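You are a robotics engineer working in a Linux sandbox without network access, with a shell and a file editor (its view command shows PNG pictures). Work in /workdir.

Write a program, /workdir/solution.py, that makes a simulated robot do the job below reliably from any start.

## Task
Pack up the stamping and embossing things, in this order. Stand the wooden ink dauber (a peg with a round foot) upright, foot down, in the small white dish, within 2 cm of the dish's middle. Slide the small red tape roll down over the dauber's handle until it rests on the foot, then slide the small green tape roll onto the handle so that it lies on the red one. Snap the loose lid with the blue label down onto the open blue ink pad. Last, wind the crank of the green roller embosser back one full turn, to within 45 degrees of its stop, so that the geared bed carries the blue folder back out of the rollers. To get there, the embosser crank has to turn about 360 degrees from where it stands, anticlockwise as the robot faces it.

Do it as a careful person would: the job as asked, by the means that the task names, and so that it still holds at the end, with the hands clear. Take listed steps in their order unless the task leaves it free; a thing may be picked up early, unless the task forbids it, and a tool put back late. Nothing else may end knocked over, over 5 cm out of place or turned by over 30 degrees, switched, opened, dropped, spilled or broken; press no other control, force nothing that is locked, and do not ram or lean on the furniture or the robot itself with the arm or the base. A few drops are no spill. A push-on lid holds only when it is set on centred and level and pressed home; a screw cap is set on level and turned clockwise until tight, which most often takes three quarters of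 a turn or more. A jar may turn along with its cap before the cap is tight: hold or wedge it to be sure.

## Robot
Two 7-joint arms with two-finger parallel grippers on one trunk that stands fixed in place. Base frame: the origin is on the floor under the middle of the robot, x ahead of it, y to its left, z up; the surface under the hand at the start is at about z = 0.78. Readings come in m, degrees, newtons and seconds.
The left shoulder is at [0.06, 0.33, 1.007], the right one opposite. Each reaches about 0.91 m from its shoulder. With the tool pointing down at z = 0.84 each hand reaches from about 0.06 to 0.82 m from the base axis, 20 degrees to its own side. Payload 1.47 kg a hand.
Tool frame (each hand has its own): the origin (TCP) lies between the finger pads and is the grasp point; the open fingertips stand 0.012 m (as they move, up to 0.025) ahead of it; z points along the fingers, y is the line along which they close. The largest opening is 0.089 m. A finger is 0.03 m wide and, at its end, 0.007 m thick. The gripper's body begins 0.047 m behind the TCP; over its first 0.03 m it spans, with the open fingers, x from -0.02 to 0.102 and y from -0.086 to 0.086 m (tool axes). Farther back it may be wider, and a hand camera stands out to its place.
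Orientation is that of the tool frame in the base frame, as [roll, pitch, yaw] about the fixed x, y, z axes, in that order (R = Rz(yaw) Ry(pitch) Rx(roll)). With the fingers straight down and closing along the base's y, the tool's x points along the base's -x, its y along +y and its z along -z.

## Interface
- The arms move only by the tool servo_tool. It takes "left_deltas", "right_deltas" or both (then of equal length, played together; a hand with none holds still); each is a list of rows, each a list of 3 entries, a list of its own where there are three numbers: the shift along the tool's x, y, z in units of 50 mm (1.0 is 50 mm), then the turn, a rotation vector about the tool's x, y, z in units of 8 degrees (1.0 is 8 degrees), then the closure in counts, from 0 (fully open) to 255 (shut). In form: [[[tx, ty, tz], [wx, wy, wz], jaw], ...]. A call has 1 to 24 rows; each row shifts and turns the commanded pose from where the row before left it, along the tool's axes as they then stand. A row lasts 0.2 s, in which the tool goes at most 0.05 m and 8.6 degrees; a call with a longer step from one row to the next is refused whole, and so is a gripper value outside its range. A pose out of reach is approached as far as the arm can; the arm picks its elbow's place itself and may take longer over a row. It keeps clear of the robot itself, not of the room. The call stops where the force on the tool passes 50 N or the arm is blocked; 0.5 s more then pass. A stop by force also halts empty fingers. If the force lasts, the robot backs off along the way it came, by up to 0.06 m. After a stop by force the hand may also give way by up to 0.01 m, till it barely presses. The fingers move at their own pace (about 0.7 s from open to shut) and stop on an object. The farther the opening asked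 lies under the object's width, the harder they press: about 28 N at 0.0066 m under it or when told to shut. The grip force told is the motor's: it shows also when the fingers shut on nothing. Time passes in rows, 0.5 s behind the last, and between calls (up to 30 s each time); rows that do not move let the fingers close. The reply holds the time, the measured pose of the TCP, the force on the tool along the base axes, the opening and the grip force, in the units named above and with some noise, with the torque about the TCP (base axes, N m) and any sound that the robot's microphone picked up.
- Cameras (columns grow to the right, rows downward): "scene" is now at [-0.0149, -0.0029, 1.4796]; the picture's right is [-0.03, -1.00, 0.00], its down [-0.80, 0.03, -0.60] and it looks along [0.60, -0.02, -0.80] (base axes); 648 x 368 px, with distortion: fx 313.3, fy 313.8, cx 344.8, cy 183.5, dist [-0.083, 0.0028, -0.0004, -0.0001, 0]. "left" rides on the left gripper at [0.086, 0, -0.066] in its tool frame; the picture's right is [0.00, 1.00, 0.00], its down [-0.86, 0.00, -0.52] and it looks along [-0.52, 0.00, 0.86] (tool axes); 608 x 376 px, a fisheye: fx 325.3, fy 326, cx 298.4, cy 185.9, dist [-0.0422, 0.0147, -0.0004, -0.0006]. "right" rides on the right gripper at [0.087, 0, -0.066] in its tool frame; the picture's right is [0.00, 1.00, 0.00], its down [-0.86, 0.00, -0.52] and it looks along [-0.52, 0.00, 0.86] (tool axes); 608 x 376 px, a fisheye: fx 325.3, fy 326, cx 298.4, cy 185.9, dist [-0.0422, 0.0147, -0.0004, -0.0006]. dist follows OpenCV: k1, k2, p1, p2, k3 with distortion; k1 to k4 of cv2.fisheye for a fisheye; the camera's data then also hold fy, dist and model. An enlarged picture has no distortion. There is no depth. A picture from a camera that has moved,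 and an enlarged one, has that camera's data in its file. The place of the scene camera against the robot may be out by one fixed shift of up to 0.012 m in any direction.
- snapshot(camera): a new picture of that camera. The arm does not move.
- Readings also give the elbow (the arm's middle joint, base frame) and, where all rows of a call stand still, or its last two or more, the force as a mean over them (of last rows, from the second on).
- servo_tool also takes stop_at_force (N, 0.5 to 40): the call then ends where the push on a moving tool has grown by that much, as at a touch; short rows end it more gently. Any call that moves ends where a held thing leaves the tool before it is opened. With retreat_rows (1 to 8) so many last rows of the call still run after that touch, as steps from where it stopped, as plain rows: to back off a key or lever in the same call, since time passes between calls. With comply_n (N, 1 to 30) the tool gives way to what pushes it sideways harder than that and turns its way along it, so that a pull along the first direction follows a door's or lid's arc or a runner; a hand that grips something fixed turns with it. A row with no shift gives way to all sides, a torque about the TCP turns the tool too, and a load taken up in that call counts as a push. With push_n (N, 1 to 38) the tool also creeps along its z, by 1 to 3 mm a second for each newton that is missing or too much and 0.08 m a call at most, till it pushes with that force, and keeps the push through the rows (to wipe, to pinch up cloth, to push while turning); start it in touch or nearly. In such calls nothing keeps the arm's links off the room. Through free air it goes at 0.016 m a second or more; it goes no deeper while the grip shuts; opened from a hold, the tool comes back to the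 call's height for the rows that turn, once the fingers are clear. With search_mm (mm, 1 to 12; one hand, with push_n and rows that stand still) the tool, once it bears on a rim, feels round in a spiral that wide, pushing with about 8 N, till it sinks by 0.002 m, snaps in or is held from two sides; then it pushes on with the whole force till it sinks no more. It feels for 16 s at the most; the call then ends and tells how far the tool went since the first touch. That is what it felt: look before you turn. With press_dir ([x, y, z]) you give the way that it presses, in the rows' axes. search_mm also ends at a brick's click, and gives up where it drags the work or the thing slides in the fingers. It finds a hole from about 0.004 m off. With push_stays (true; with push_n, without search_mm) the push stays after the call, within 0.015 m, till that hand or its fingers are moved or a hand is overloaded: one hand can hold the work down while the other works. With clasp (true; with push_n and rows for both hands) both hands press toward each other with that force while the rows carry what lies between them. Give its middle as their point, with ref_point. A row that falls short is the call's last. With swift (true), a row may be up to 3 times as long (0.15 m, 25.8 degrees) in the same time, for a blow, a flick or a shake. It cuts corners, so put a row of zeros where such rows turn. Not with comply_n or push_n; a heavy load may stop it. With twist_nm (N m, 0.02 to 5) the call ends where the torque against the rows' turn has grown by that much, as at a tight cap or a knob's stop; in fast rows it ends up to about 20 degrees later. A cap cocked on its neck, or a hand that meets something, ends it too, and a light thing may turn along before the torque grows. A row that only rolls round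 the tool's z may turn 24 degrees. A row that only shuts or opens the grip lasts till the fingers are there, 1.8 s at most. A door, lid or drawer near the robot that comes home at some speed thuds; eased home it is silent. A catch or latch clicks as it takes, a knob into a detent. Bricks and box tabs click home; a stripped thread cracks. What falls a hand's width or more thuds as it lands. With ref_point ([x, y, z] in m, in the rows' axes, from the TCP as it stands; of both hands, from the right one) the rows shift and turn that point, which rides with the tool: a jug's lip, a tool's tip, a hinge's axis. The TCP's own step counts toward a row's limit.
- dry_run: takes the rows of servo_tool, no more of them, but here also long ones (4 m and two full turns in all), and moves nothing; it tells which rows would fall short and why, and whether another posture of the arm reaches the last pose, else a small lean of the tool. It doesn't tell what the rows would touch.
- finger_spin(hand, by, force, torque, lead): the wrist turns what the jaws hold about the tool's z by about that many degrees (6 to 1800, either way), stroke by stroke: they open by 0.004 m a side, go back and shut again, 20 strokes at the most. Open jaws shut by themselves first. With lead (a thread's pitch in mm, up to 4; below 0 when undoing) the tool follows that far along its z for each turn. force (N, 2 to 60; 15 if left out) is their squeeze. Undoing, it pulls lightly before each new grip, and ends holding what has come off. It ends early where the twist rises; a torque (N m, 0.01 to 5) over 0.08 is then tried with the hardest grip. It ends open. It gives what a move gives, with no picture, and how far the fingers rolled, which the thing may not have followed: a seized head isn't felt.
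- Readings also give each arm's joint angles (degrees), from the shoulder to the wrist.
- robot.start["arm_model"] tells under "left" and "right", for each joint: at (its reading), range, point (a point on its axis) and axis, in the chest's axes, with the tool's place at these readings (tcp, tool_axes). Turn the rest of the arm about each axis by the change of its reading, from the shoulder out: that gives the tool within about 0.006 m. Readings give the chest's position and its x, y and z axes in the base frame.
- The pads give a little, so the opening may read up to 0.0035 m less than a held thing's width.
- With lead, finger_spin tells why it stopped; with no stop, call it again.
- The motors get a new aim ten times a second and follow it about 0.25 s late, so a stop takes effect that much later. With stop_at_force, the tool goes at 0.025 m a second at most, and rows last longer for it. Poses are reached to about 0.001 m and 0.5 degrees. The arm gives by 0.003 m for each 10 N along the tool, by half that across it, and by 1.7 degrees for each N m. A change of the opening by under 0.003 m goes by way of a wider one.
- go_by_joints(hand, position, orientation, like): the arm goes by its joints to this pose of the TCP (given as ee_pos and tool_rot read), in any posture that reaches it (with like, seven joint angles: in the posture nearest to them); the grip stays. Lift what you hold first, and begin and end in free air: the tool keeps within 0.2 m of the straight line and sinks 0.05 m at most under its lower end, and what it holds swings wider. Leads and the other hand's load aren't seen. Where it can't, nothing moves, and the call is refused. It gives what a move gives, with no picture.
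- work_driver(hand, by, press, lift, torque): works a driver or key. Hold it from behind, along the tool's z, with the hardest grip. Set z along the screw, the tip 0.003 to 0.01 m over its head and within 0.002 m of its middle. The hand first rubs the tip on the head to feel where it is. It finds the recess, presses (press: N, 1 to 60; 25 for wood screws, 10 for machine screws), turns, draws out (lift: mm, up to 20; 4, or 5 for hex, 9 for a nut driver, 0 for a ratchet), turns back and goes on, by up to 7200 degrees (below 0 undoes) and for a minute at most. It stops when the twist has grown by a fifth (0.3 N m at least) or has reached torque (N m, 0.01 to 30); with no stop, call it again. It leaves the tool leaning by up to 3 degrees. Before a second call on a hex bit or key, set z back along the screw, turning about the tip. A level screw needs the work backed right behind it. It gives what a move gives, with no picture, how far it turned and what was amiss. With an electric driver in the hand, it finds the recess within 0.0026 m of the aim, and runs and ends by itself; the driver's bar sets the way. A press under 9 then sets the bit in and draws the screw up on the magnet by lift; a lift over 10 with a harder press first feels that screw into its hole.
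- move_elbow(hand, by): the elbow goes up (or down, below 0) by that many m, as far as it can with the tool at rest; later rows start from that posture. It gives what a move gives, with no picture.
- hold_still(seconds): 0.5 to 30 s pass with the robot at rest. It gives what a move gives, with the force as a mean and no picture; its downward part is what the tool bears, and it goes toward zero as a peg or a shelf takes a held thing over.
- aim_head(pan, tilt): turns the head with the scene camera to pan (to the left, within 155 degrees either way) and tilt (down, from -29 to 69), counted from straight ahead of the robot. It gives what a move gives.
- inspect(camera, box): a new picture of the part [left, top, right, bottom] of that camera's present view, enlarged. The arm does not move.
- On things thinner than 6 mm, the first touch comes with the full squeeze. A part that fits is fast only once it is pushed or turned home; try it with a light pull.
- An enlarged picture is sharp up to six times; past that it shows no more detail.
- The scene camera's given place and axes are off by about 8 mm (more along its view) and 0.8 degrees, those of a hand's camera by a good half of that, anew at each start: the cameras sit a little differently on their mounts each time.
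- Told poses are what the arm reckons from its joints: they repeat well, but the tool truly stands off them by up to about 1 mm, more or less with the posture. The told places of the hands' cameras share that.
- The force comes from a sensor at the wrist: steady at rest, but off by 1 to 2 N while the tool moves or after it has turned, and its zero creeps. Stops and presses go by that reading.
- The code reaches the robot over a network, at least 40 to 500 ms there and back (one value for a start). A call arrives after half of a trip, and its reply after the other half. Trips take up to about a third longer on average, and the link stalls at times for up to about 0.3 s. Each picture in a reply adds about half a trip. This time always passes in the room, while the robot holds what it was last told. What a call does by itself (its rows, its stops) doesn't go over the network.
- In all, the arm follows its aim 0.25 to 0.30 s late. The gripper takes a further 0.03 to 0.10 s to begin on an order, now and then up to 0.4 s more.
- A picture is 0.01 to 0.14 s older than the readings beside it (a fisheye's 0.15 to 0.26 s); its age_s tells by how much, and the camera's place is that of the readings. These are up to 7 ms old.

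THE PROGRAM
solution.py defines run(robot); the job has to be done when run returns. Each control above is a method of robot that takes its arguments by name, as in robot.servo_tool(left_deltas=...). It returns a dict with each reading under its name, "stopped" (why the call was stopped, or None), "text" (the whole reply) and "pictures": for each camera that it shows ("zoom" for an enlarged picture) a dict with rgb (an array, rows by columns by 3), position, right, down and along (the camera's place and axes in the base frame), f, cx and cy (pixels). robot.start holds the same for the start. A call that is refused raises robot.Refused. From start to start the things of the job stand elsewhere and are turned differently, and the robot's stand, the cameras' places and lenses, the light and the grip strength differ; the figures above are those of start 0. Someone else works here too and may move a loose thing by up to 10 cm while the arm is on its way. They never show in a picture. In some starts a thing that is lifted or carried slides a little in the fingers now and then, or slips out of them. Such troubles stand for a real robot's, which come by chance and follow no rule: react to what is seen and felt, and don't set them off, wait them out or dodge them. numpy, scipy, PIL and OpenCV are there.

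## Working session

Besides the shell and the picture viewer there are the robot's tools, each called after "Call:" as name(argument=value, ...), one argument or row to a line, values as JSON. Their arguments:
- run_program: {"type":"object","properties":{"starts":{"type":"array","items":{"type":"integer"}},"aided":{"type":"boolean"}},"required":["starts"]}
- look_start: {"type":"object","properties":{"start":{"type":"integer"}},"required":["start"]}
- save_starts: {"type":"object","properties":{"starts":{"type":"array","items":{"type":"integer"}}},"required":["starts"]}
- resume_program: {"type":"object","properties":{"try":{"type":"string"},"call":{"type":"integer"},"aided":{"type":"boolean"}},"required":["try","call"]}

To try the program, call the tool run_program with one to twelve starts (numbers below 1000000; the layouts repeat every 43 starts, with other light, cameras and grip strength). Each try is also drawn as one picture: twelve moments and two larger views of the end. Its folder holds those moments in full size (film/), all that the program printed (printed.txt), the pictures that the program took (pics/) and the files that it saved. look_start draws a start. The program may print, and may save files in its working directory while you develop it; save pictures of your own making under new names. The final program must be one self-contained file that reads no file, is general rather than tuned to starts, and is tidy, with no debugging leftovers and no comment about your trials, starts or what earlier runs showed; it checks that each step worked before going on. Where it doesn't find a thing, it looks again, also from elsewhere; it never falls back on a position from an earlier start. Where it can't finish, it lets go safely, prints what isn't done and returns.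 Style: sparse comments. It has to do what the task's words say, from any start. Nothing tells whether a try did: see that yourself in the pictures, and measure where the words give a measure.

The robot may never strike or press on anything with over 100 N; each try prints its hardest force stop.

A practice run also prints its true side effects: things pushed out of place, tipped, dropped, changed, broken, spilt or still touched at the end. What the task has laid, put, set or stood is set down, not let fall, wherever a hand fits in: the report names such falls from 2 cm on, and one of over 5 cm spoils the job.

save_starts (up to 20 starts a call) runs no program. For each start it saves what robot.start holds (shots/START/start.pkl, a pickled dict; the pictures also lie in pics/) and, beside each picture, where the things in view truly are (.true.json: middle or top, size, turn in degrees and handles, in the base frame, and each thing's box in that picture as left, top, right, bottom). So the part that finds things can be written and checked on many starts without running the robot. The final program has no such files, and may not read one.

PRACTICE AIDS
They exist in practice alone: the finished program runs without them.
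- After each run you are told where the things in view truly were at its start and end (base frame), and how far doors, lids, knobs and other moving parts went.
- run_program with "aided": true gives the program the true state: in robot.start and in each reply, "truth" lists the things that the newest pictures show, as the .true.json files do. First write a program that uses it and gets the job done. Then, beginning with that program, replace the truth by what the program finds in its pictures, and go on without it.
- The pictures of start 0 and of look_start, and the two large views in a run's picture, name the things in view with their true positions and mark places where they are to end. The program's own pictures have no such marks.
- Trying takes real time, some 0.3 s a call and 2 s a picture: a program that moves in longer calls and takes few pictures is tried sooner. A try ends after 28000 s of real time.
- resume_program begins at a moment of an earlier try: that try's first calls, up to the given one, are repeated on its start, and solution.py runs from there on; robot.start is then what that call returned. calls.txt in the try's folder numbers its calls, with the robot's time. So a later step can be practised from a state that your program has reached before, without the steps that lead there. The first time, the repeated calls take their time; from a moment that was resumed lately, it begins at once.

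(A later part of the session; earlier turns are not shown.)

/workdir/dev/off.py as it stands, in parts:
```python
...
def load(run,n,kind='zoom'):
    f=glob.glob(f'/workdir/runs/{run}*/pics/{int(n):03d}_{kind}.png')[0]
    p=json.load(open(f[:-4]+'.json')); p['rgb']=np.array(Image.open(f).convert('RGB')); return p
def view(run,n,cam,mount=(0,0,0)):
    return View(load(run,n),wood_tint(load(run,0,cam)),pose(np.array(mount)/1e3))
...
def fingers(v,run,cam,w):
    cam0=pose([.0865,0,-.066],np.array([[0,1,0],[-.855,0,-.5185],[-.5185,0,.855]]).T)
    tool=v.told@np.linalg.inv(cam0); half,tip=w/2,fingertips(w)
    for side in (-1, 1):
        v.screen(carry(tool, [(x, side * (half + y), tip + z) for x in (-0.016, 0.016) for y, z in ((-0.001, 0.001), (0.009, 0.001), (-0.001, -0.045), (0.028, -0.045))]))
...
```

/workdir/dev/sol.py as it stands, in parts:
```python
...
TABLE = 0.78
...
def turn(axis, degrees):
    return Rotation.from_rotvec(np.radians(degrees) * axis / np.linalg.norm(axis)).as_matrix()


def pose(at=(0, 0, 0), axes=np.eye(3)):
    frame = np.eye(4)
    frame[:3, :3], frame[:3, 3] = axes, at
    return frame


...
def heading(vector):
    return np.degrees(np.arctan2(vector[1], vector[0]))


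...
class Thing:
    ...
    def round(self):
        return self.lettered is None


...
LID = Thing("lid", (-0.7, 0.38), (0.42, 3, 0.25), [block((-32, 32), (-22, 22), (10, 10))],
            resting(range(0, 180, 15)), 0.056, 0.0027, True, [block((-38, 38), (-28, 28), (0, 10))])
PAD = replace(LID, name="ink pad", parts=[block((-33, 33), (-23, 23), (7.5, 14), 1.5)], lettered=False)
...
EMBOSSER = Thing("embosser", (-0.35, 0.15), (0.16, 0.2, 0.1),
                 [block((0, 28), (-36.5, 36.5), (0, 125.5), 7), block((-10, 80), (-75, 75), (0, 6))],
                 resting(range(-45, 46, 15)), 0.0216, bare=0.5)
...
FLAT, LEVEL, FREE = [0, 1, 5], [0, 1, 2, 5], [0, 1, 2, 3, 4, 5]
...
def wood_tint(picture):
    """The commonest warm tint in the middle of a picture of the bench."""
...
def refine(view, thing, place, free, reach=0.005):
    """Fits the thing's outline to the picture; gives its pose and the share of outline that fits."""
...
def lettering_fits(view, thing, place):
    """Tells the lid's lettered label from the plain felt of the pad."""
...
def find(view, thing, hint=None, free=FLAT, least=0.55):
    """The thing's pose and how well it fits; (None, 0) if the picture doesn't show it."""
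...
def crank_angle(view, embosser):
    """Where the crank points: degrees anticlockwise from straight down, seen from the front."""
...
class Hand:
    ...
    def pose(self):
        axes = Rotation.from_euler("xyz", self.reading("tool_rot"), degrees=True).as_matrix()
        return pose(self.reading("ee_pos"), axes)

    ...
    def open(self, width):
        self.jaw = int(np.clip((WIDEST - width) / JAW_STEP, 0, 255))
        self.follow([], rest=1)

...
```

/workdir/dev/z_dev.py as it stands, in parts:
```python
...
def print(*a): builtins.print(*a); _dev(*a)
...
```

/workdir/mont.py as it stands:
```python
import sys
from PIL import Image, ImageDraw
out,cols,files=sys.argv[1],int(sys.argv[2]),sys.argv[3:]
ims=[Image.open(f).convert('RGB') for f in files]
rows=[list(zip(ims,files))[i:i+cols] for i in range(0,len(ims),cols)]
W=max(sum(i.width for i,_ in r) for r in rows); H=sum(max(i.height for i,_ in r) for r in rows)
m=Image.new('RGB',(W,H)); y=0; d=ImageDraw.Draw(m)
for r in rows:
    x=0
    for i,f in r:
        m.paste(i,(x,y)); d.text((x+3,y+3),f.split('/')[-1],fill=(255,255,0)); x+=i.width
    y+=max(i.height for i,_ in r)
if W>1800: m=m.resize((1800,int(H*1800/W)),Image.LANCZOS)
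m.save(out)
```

```bash
cd /workdir; ls runs/019_start120 runs/019_start120/pics | head -150 | tr '\n' ' '; echo; sed -n 165,230p runs/019_start120/calls.txt | cut -c1-260
```

```text
runs/019_start120: calls.txt film film.png pics printed.txt solution.py  runs/019_start120/pics: 000_left.json 000_left.png 000_right.json 000_right.png 000_scene.json 000_scene.png 010_zoom.json 010_zoom.png 013_zoom.json 013_zoom.png 016_zoom.json 016_zoom.png 020_zoom.json 020_zoom.png 022_zoom.json 022_zoom.png 025_zoom.json 025_zoom.png 027_zoom.json 027_zoom.png 031_zoom.json 031_zoom.png 035_zoom.json 035_zoom.png 040_zoom.json 040_zoom.png 044_zoom.json 044_zoom.png 045_zoom.json 045_zoom.png 054_zoom.json 054_zoom.png 055_zoom.json 055_zoom.png 059_zoom.json 059_zoom.png 064_zoom.json 064_zoom.png 068_zoom.json 068_zoom.png 069_zoom.json 069_zoom.png 078_zoom.json 078_zoom.png 081_zoom.json 081_zoom.png 086_zoom.json 086_zoom.png 087_zoom.json 087_zoom.png 096_zoom.json 096_zoom.png 098_zoom.json 098_zoom.png 103_zoom.json 103_zoom.png 106_zoom.json 106_zoom.png 108_zoom.json 108_zoom.png 116_zoom.json 116_zoom.png 122_zoom.json 122_zoom.png 125_zoom.json 125_zoom.png 126_zoom.json 126_zoom.png 134_zoom.json 134_zoom.png 136_zoom.json 136_zoom.png 139_zoom.json 139_zoom.png 140_zoom.json 140_zoom.png 148_zoom.json 148_zoom.png 150_zoom.json 150_zoom.png 152_zoom.json 152_zoom.png 155_zoom.json 155_zoom.png 157_zoom.json 157_zoom.png 160_zoom.json 160_zoom.png 161_zoom.json 161_zoom.png 169_zoom.json 169_zoom.png 172_zoom.json 172_zoom.png 173_zoom.json 173_zoom.png 180_zoom.json 180_zoom.png 183_zoom.json 183_zoom.png 186_zoom.json 186_zoom.png 187_zoom.json 187_zoom.png 195_zoom.json 195_zoom.png 197_zoom.json 197_zoom.png 202_zoom.json 202_zoom.png 205_zoom.json 205_zoom.png 206_zoom.json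 206_zoom.png 215_zoom.json 215_zoom.png 221_zoom.json 221_zoom.png 223_zoom.json 223_zoom.png 237_zoom.json 237_zoom.png 251_zoom.json 251_zoom.png 266_zoom.json 266_zoom.png 280_zoom.json 280_zoom.png 294_zoom.json 294_zoom.png 308_zoom.json 308_zoom.png 321_zoom.json 321_zoom.png 335_zoom.json 335_zoom.png 347_zoom.json 347_zoom.png 360_zoom.json 360_zoom.png 372_zoom.json 
165 283.0 s servo_tool
166 286.0 s servo_tool
167 287.1 s servo_tool
168 287.3 s inspect
169 289.6 s servo_tool
170 291.7 s servo_tool
171 291.9 s inspect
172 292.4 s inspect
173 294.0 s servo_tool
174 296.8 s servo_tool
175 298.2 s servo_tool
176 299.4 s servo_tool
177 300.8 s servo_tool
178 301.9 s servo_tool
179 303.4 s servo_tool
180 303.6 s inspect
181 308.1 s servo_tool
182 309.6 s servo_tool
183 311.6 s move_elbow
184 315.9 s servo_tool
185 316.2 s inspect
186 318.6 s servo_tool
187 318.8 s inspect
188 320.4 s servo_tool
189 322.2 s servo_tool
190 325.6 s servo_tool
191 326.9 s servo_tool
192 328.4 s servo_tool
193 330.9 s servo_tool
194 332.8 s servo_tool
195 334.8 s servo_tool
196 336.3 s servo_tool
197 337.2 s servo_tool
198 338.6 s servo_tool
199 340.1 s servo_tool
200 340.4 s inspect
201 341.9 s servo_tool
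202 343.6 s servo_tool
203 346.9 s servo_tool
204 348.3 s servo_tool
205 349.8 s servo_tool
206 351.6 s servo_tool
207 353.5 s servo_tool
208 355.7 s servo_tool
209 357.2 s servo_tool
210 358.2 s servo_tool
211 359.4 s servo_tool
212 361.0 s servo_tool
213 361.2 s inspect
214 362.7 s servo_tool
215 364.5 s servo_tool
216 367.9 s servo_tool
217 369.2 s servo_tool
218 370.1 s servo_tool
219 371.3 s servo_tool
220 372.9 s servo_tool
221 374.4 s servo_tool
222 376.0 s servo_tool
223 377.3 s servo_tool
224 378.2 s servo_tool
225 379.6 s servo_tool
226 381.2 s servo_tool
227 381.4 s inspect
228 382.9 s servo_tool
229 384.6 s servo_tool
230 387.8 s servo_tool
```

```bash
cd /workdir; ls runs/019_start120/pics | grep png | tail -22 | tr '\n' ' '; cd dev; P=../runs/019_start120/pics; python3 mont.py pics/m.png 3 $P/221_zoom.png $P/223_zoom.png $P/237_zoom.png $P/251_zoom.png $P/266_zoom.png $P/280_zoom.png; cat off.py | head -80; cat $P/223_zoom.json
```

```text
183_zoom.png 186_zoom.png 187_zoom.png 195_zoom.png 197_zoom.png 202_zoom.png 205_zoom.png 206_zoom.png 215_zoom.png 221_zoom.png 223_zoom.png 237_zoom.png 251_zoom.png 266_zoom.png 280_zoom.png 294_zoom.png 308_zoom.png 321_zoom.png 335_zoom.png 347_zoom.png 360_zoom.png 372_zoom.png import sys,json,glob,os; sys.path.insert(0,'/workdir/dev')
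from sol import *
from PIL import Image
np.set_printoptions(precision=1,suppress=True,linewidth=160)
def load(run,n,kind='zoom'):
    f=glob.glob(f'/workdir/runs/{run}*/pics/{int(n):03d}_{kind}.png')[0]
    p=json.load(open(f[:-4]+'.json')); p['rgb']=np.array(Image.open(f).convert('RGB')); return p
def view(run,n,cam,mount=(0,0,0)):
    return View(load(run,n),wood_tint(load(run,0,cam)),pose(np.array(mount)/1e3))
def panel(run,n,v,thing,P=None):
    rgb=load(run,n)['rgb'][...,::-1].copy(); lk=cv2.cvtColor((v.likeness(thing)*255).astype(np.uint8),cv2.COLOR_GRAY2BGR)
    if P is not None:
        for u in outline(v,thing,P)[1]:
            for im in(rgb,lk): cv2.circle(im,tuple(map(int,np.round(u))),1,(0,0,255),-1)
    cv2.putText(rgb,f'{run}/{n}',(5,18),0,.6,(0,255,255),2)
    return np.vstack([cv2.resize(rgb,(608,608)),cv2.resize(lk,(608,608))])
def save(ims,w=1800):
    m=np.hstack(ims); s=min(1,w/m.shape[1]); cv2.imwrite('/workdir/pics/m.png',cv2.resize(m,None,fx=s,fy=s,interpolation=cv2.INTER_AREA))
def fingers(v,run,cam,w):
    cam0=pose([.0865,0,-.066],np.array([[0,1,0],[-.855,0,-.5185],[-.5185,0,.855]]).T)
    tool=v.told@np.linalg.inv(cam0); half,tip=w/2,fingertips(w)
    for side in (-1, 1):
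        v.screen(carry(tool, [(x, side * (half + y), tip + z) for x in (-0.016, 0.016) for y, z in ((-0.001, 0.001), (0.009, 0.001), (-0.001, -0.045), (0.028, -0.045))]))
import pickle
THINGS={t.name:t for t in(DAUBER,KNOB,RED,GREEN,DISH,LID,PAD,EMBOSSER)}
def fits(run):
    d=glob.glob(f'/workdir/runs/{run}*')[0]; L=pickle.load(open(d+'/fits.pkl','rb'))
    files=sorted(glob.glob(d+'/pics/*_zoom.json')); ns=sorted({e['n'] for e in L})
    calls=[int(l.split()[0]) for l in open(d+'/calls.txt') if 'inspect' in l]
    for e in L: e['file']=int(os.path.basename(files[calls.index(e['n'])])[:3]) if e['n'] in calls else None; e['run']=run
    return L
def fview(e):
    v=view(e['run'],e['file'],e['cam']); v.camera=e['camera']; v.screens=e['screens']; return v
def show(run,ns,refit=False):
    o=[]
    for e in fits(run):
        if e['n'] in ns:
            v=fview(e); th=THINGS[e['thing']]; P=e['result'][0]
            if P is None and e['args']: P=e['args'][0]
            im=panel(run,e['file'],v,th,P)
            for s in v.screens: cv2.polylines(im,[np.round(s*608/v.size).astype(np.int32)],True,(0,255,0),1)
            o.append(im)
    save(o)
if __name__=='__main__': show(sys.argv[1],list(map(int,sys.argv[2:])))
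{"position": [0.7818, 0.0805, 1.0056], "right": [0.0063, -1.0, 0.0064], "down": [-0.8338, -0.0087, -0.5519], "along": [0.552, -0.0018, -0.8339], "f": 670.7, "cx": 293.5, "cy": 489.4, "age_s": 0.229}
python3.13: can't open file '/workdir/dev/mont.py': [Errno 2] No such file or directory
```

View /workdir/dev/pics/m.png

```text
The path /workdir/dev/pics/m.png does not exist. Please provide a valid path.
```

```bash
cd /workdir; P=runs/019_start120/pics; python3 mont.py pics/m.png 3 $P/221_zoom.png $P/223_zoom.png $P/237_zoom.png $P/251_zoom.png $P/266_zoom.png $P/280_zoom.png; cd dev; cat > t1.py <<'E'
from off import *
np.set_printoptions(precision=4,suppress=True)
import glob
for run,truth in (('019_start120',(0.933,0.08)),('019_start101',(0.933,0.13)),('019_start107',(.883,.08)),('019_start92',(.933,.23))):
    fs=sorted(glob.glob(f'/workdir/runs/{run}/pics/*_zoom.json'))
    ns=[int(os.path.basename(f)[:3]) for f in fs]
    ns=[n for n,f in zip(ns,fs) if json.load(open(f))['position'][0]>0.65 and json.load(open(f))['along'][0]>0.3 ]
    for n in ns[:5]:
        v=view(run,n,'left'); fingers(v,run,'left',0.05)
        P,m=find(v,EMBOSSER,pose((truth[0]+0.03,truth[1],TABLE)),LEVEL)
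        if P is None: print(run,n,None); continue
        try: a=crank_angle(v,P)
        except Exception as e: a=e
        print(run,n,v.camera[:3,3],P[:3,3],round(heading(P[:3,0]),1),round(m,2),a)
E
python3 t1.py
```

```text
019_start120 221 [0.7856 0.0673 1.0057] [0.9622 0.0825 0.7716] 0.2 0.96 358.5
019_start120 223 [0.7818 0.0805 1.0056] [0.9628 0.0822 0.7707] 0.3 1.18 356.5
019_start120 237 [0.782  0.0801 1.0041] [0.9619 0.0827 0.7722] 0.4 0.98 12.0
019_start120 251 [0.7804 0.0788 1.0054] [0.9621 0.0826 0.7719] 0.4 0.97 16.0
019_start120 266 [0.7816 0.0778 1.0066] [0.9626 0.0821 0.7712] 0.3 1.09 22.0
019_start101 210 [0.7971 0.1341 1.0066] [0.9656 0.1279 0.7792] -0.1 1.12 357.0
019_start101 212 [0.7821 0.1314 1.0073] [0.9646 0.129  0.7813] -0.3 0.95 0.0
019_start101 229 [0.7818 0.1331 1.0077] [0.9648 0.1288 0.7806] -0.2 1.02 344.5
019_start107 150 [0.75   0.0846 1.0061] [0.9063 0.0805 0.7798] -0.1 0.97 -0.5
019_start107 152 [0.7313 0.0801 1.0059] [0.9057 0.0802 0.7804] -0.2 0.95 0.0
019_start107 170 [0.7313 0.0797 1.0065] [0.9057 0.0799 0.7803] -0.2 0.85 350.0
019_start92 148 [0.7798 0.2261 1.0062] [0.9629 0.2277 0.7786] 0.4 1.18 358.5
019_start92 165 [0.7813 0.2301 1.0061] [0.9623 0.2283 0.779 ] 0.2 0.91 342.0
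```

View /workdir/pics/m.png

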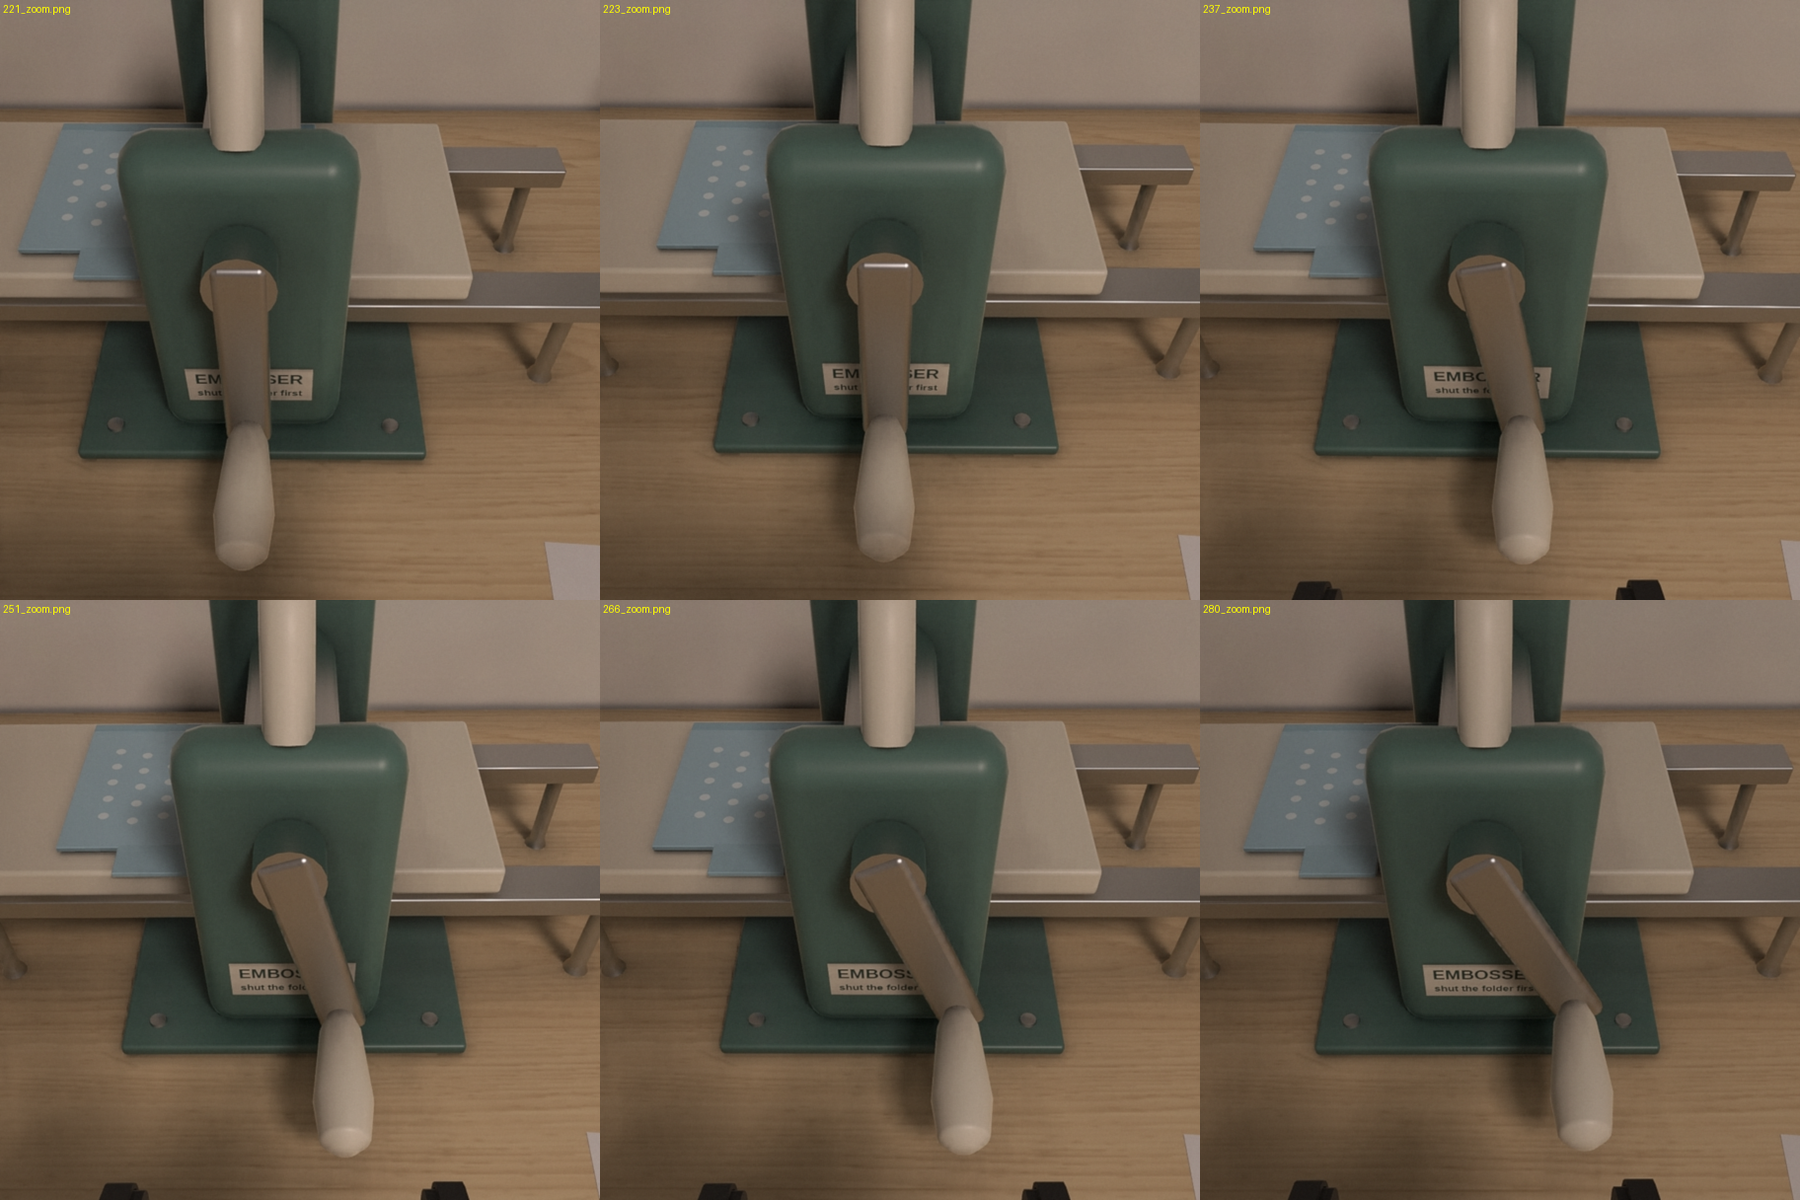

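```bash
cd /workdir; P=runs/019_start120/pics; python3 mont.py pics/m.png 6 $(for n in 122 125 126 134 136 139 140 148 150 152 155 157 160 161 169 172 173 180 183 186 187 195 197 202 205 206 215; do echo $P/${n}_zoom.png; done); cd dev; cat > t2.py <<'E'
from off import *
np.set_printoptions(precision=4,suppress=True)
run='019_start120'
for n in (122,125,126,134,136,139,140,148,150,152,155,157,160,161,169,172,173,180,183,186,187,195,197,202,205,206,215):
    p=load(run,n)
    if p['position'][2]>1.4: print(n,'scene'); continue
    v=view(run,n,'left'); fingers(v,run,'left',0.082)
    out=[]
    for th,h in ((LID,(0.47,0.13)),(PAD,(0.47,0.0))):
        hint=pose((*h,TABLE),turn(Z,-90))
        P,m=refine(v,th,hint,FLAT); P,m=refine(v,th,P,LEVEL,0.003)
        out.append(f"{th.name} {P[:3,3]} {m:.2f} {lettering_fits(v,th,P)}")
    print(n,np.array(p['position']),round(heading(np.array(p['down']))),*out)
print(wood_tint(load(run,0,'left')),wood_tint(load(run,0,'right')),wood_tint(load(run,0,'scene')))
E
python3 t2.py
```

```text
122 [0.4648 0.0339 0.9105] 90 lid [0.4728 0.1364 0.7747] 0.99 True ink pad [0.47 0.   0.78] 0.00 False
125 [0.543  0.1849 0.9105] -145 lid [0.4638 0.1287 0.7752] 0.39 False ink pad [0.47 0.   0.78] 0.00 False
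126 [0.543  0.1849 0.9105] -145 lid [0.4557 0.1258 0.7583] 0.25 False ink pad [0.47 0.   0.78] 0.00 False
134 scene
136 [0.4638 0.0342 0.9103] 90 lid [0.4727 0.1365 0.7745] 0.99 True ink pad [0.47 0.   0.78] 0.00 False
139 [0.5436 0.1858 0.9103] -145 lid [0.4641 0.1287 0.7752] 0.39 False ink pad [0.47 0.   0.78] 0.00 False
140 [0.5436 0.1858 0.9103] -145 lid [0.4635 0.1286 0.7742] 0.28 False ink pad [0.47 0.   0.78] 0.00 False
148 scene
150 [0.5335 0.1732 0.9108] -142 lid [0.4642 0.1287 0.7752] 0.57 True ink pad [0.47 0.   0.78] 0.00 False
152 [0.536  0.1754 0.9111] -146 lid [0.464  0.1287 0.7754] 0.49 True ink pad [0.47 0.   0.78] 0.00 False
155 [0.5396 0.0885 0.9106] 153 lid [0.4661 0.135  0.775 ] 0.99 True ink pad [0.47 0.   0.78] 0.00 False
157 [0.471  0.0483 0.9105] 94 lid [0.4725 0.1366 0.7747] 0.99 True ink pad [0.47 0.   0.78] 0.00 False
160 [ 0.4647 -0.0968  0.9098] 90 lid [0.4718 0.1358 0.7748] 0.99 True ink pad [0.4727 0.0063 0.7739] 0.89 False
161 [ 0.4647 -0.0967  0.9098] 90 lid [0.4722 0.1376 0.7737] 0.96 True ink pad [0.4729 0.0063 0.7738] 1.00 False
169 scene
172 [ 0.4639 -0.0974  0.9106] 90 lid [0.4722 0.1359 0.775 ] 0.99 True ink pad [0.473  0.0065 0.774 ] 0.91 False
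173 [ 0.4639 -0.0973  0.9106] 90 lid [0.4724 0.1377 0.7738] 0.96 True ink pad [0.4732 0.0063 0.7739] 0.98 False
180 scene
183 [0.5438 0.026  0.9106] -155 lid [0.47 0.13 0.78] 0.00 False ink pad [0.4678 0.0013 0.7772] 0.32 True
186 [0.5387 0.1915 0.9107] -140 lid [0.4641 0.1281 0.7754] 0.48 False ink pad [0.47 0.   0.78] 0.00 False
187 [0.5388 0.1914 0.9107] -140 lid [0.4641 0.1284 0.7751] 0.26 False ink pad [0.47 0.   0.78] 0.00 False
195 scene
197 [0.4618 0.034  0.9111] 88 lid [0.4729 0.1362 0.7745] 1.00 True ink pad [0.47 0.   0.78] 0.00 False
202 [0.4692 0.0424 0.8705] 90 lid [0.4727 0.1359 0.7746] 0.99 True ink pad [0.47 0.   0.78] 0.00 False
205 [ 0.4737 -0.0512  0.9102] 90 lid [0.4685 0.1277 0.7763] 0.23 True ink pad [0.4724 0.0213 0.7789] 0.21 False
206 [ 0.4737 -0.0512  0.9103] 90 lid [0.4698 0.1211 0.7819] 0.31 True ink pad [0.4731 0.0066 0.7719] 0.67 False
215 [ 0.4499 -0.0845  0.9111] 76 lid [0.47 0.13 0.78] 0.00 False ink pad [0.4754 0.0111 0.7736] 0.99 False
[ 0.2157 -0.2812] [ 0.2286 -0.2837] [ 0.2154 -0.2929]
```

View /workdir/pics/m.png

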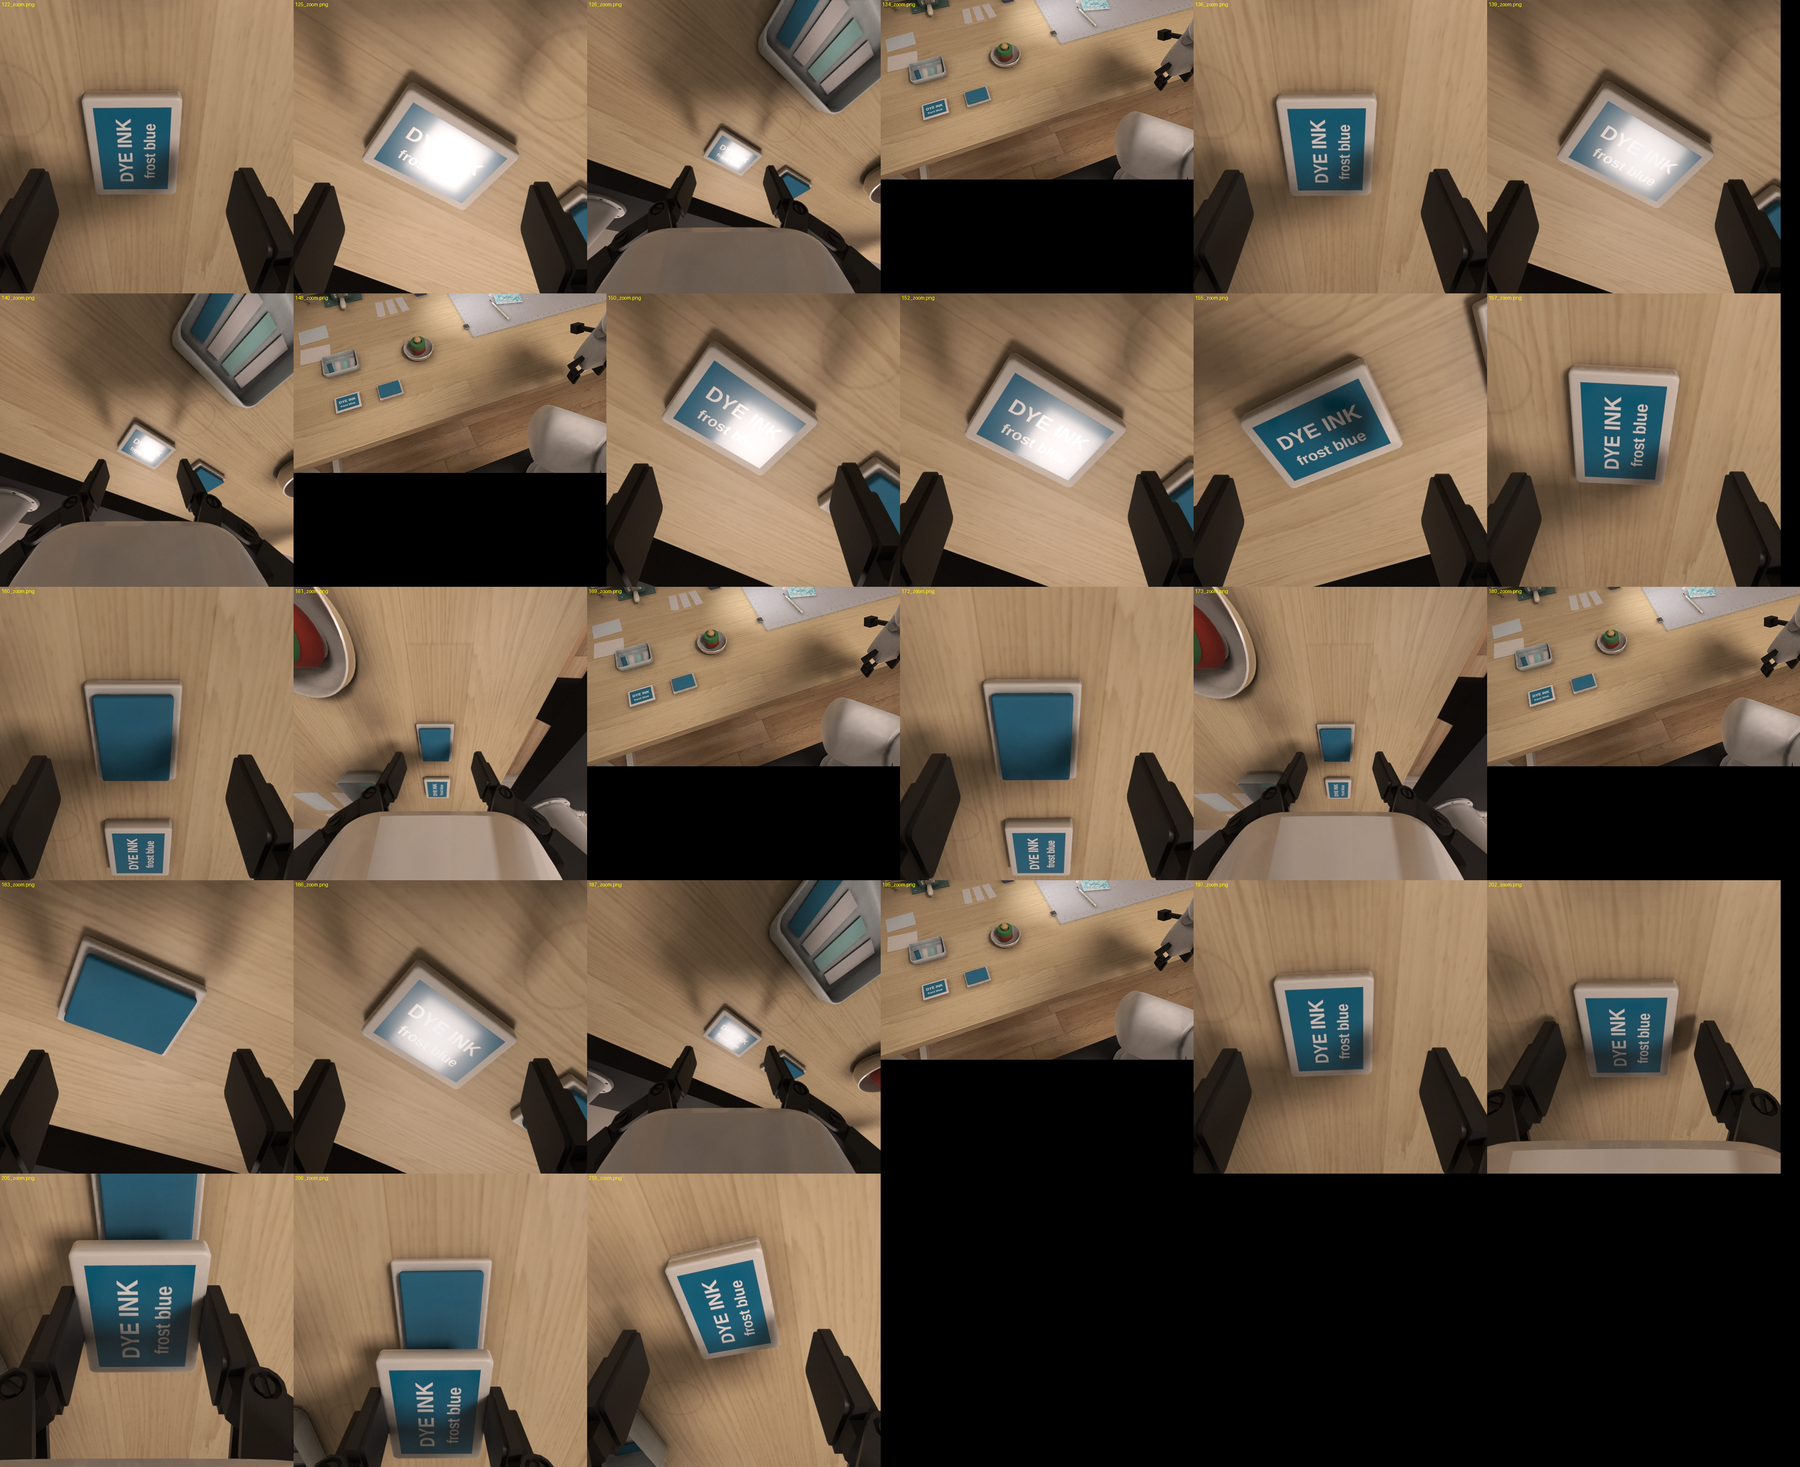

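```bash
cd /workdir; ls dev shots | head -60 | tr '\n' ' '; python3 - <<'E'
import pickle,glob,numpy as np
f=sorted(glob.glob('shots/*/start.pkl'))[0]
s=pickle.load(open(f,'rb')); m=s['arm_model']['left']
import pprint; pprint.pprint(m,width=160)
print(s.keys())
E
cat dev/z_*.py | head -60; cat build.sh
```

```text
dev: a_vision.py b_job.py c1.py crank0.pkl e2.py e3.py e4.py k1.py k2.py k3.py k4.py k5.py k6.py k7.py k8.py lib0.py m1.py m2.py m3.py m4.py mount0.pkl off.py sol.py t1.py t10.py t11.py t12.py t13.py t2.py t3.py t9.py tools.py v016.py vision0.py y_crank.py y_drill.py z_dev.py  shots: 0 1 10 11 12 13 14 15 16 17 18 19 2 20 21 22 23 24 25 26 {'at': [45.79, -21.88, -10.83, 107.6, -4.02, 93.92, -144.56],
 'axis': [[0.0, 0.0, -1.0],
          [0.7168, 0.6973, 0.0],
          [0.2598, -0.2671, -0.928],
          [0.5824, 0.8099, -0.07],
          [-0.8127, 0.5786, -0.0683],
          [0.58, 0.8146, 0.0],
          [0.0, 0.0, 1.0]],
 'point': [[0.06, 0.33, 0.0],
           [0.06, 0.33, 0.0],
           [-0.0161, 0.4083, 0.2719],
           [0.0243, 0.3808, 0.2911],
           [0.3015, 0.1902, 0.3916],
           [0.3015, 0.1902, 0.3916],
           [0.3634, 0.1461, 0.2946]],
 'range': [[-175.0, 175.0], [-116.0, 118.0], [-175.0, 175.0], [-3.0, 181.0], [-175.0, 175.0], [-95.0, 178.0], [-175.0, 175.0]],
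 'slides': [False, False, False, False, False, False, False],
 'tcp': [0.3634, 0.1461, 0.1448],
 'tool_axes': [[-1.0, 0.0001, 0.0], [0.0001, 1.0, 0.0], [0.0, 0.0, -1.0]]}
dict_keys(['stopped', 'text', 'time', 'left_ee_pos', 'left_tool_rot', 'left_force', 'left_wrist_torque', 'left_grip_width', 'left_grasp_force', 'left_joint angles', 'left_elbow', 'right_ee_pos', 'right_tool_rot', 'right_force', 'right_wrist_torque', 'right_grip_width', 'right_grasp_force', 'right_joint angles', 'right_elbow', 'chest position', 'chest axes', 'head pan, tilt', 'pictures', 'arm_model'])


# ---- dev hooks
import traceback, builtins
def _dev(*a):
    with open("dev.txt", "a") as f: builtins.print(*a, file=f)
def print(*a): builtins.print(*a); _dev(*a)
_T = {}
_NAMES = {"dauber": "ink dauber", "dauber's knob": "ink dauber", "red roll": "washi tape roll", "green roll": "washi tape roll",
          "dish": "sorting dish", "lid": "ink pad lid", "ink pad": "ink pad"}
def _err(thing, place):
    c = [t for t in _T.get("truth", []) if t["name"] == _NAMES.get(thing.name)]
    if not c or place is None: return ""
    t = min(c, key=lambda t: np.linalg.norm(np.array(t["centre"][:2]) - place[:2, 3]))
    mid = carry(place, (0, 0, thing.body[:, 2].max() / 2))
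    return f"err {np.round((mid - t['centre']) * 1e3, 1)} true tilt {t.get('tilt')} yaw {t.get('yaw')}"
def _show(tag, thing, r, view, a):
    p, m = r
    import pickle
    _T.setdefault("log", []).append(dict(n=_T["n"], tag=tag, thing=thing.name, args=a, result=r, screens=view.screens, told=view.told, camera=view.camera, cam=_T.get("cam"), truth=_T.get("truth")))
    pickle.dump(_T["log"], open("fits.pkl", "wb"))
    _dev(f"  [{_T.get('n')}] {tag} {thing.name} {m:.2f}", "" if p is None else f"{np.round(p[:3, 3] * 1e3, 1)} tilt {tilt(p):.1f} h {heading(p[:3, 0]):.1f}", _err(thing, p))
_find, _refine = find, refine
def find(view, thing, *a, **k):
    if _T.get("in"): return _find(view, thing, *a, **k)
    _T["in"] = True; r = _find(view, thing, *a, **k); _T["in"] = False
    if r[0] is not None or view.screens: _show("find", thing, r, view, a)
    return r
def refine(view, thing, *a, **k):
    r = _refine(view, thing, *a, **k)
    if not _T.get("in"): _show("held", thing, r, view, a)
    return r
class _Spy:
    def __init__(s, r): s.r, s.start, s.Refused = r, r.start, r.Refused; _T["n"] = 0
    def __getattr__(s, name):
        def call(**k):
            _T["n"] += 1
            if _T["n"] > 330: raise SystemExit("dev cap")
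            r = getattr(s.r, name)(**k)
            if name == "inspect": _T["truth"], _T["cam"] = r.get("truth", []), k["camera"]
            h = "left" if "left_deltas" in k or k.get("hand") == "left" else "right"
            extra = [l.split(': ')[-1][:45] for l in r["text"].split("\n") if any(w in l for w in ("heard", "stopped", "reach", "leant", "short"))]
            if name != "inspect" and (name in ("go_by_joints", "move_elbow") or extra or k.get("stop_at_force") == 20 or _T.get("all")):
                _dev(f"  [{_T['n']}] {name} {h} {r.get(h + '_ee_pos')} F {r.get(h + '_force')} w {r.get(h + '_grip_width')} {r.get(h + '_grasp_force')} J {np.round(r.get(h + '_joint angles', [])).astype(int)} E {np.round(r.get(h + '_elbow', []), 2)}", extra)
            return r
        return call
_cal = Job.calibrate
def _calibrate(self, hand, thing):
    _cal(self, hand, thing); _dev("  mount", np.round(hand.mount[:3, 3] * 1e3, 1))
Job.calibrate = _calibrate
_rc = Job.read_crank
def _read(self, hand):
    _rc(self, hand); _dev("  crank", self.crank_start, self.wound)
Job.read_crank = _read
_su = Job.stand_up
def _stand(self, hand, thing):
    _T["all"] = True
    try: _su(self, hand, thing)
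    finally: _T["all"] = False
Job.stand_up = _stand
cd /workdir; cat dev/a_vision.py dev/b_job.py > solution.py; cp solution.py dev/sol.py
[ "$1" = dev ] && cat dev/z_dev.py >> solution.py
python3 -m pyflakes dev/sol.py 2>/dev/null; python3 -c "import solution"; wc -l dev/sol.py
```

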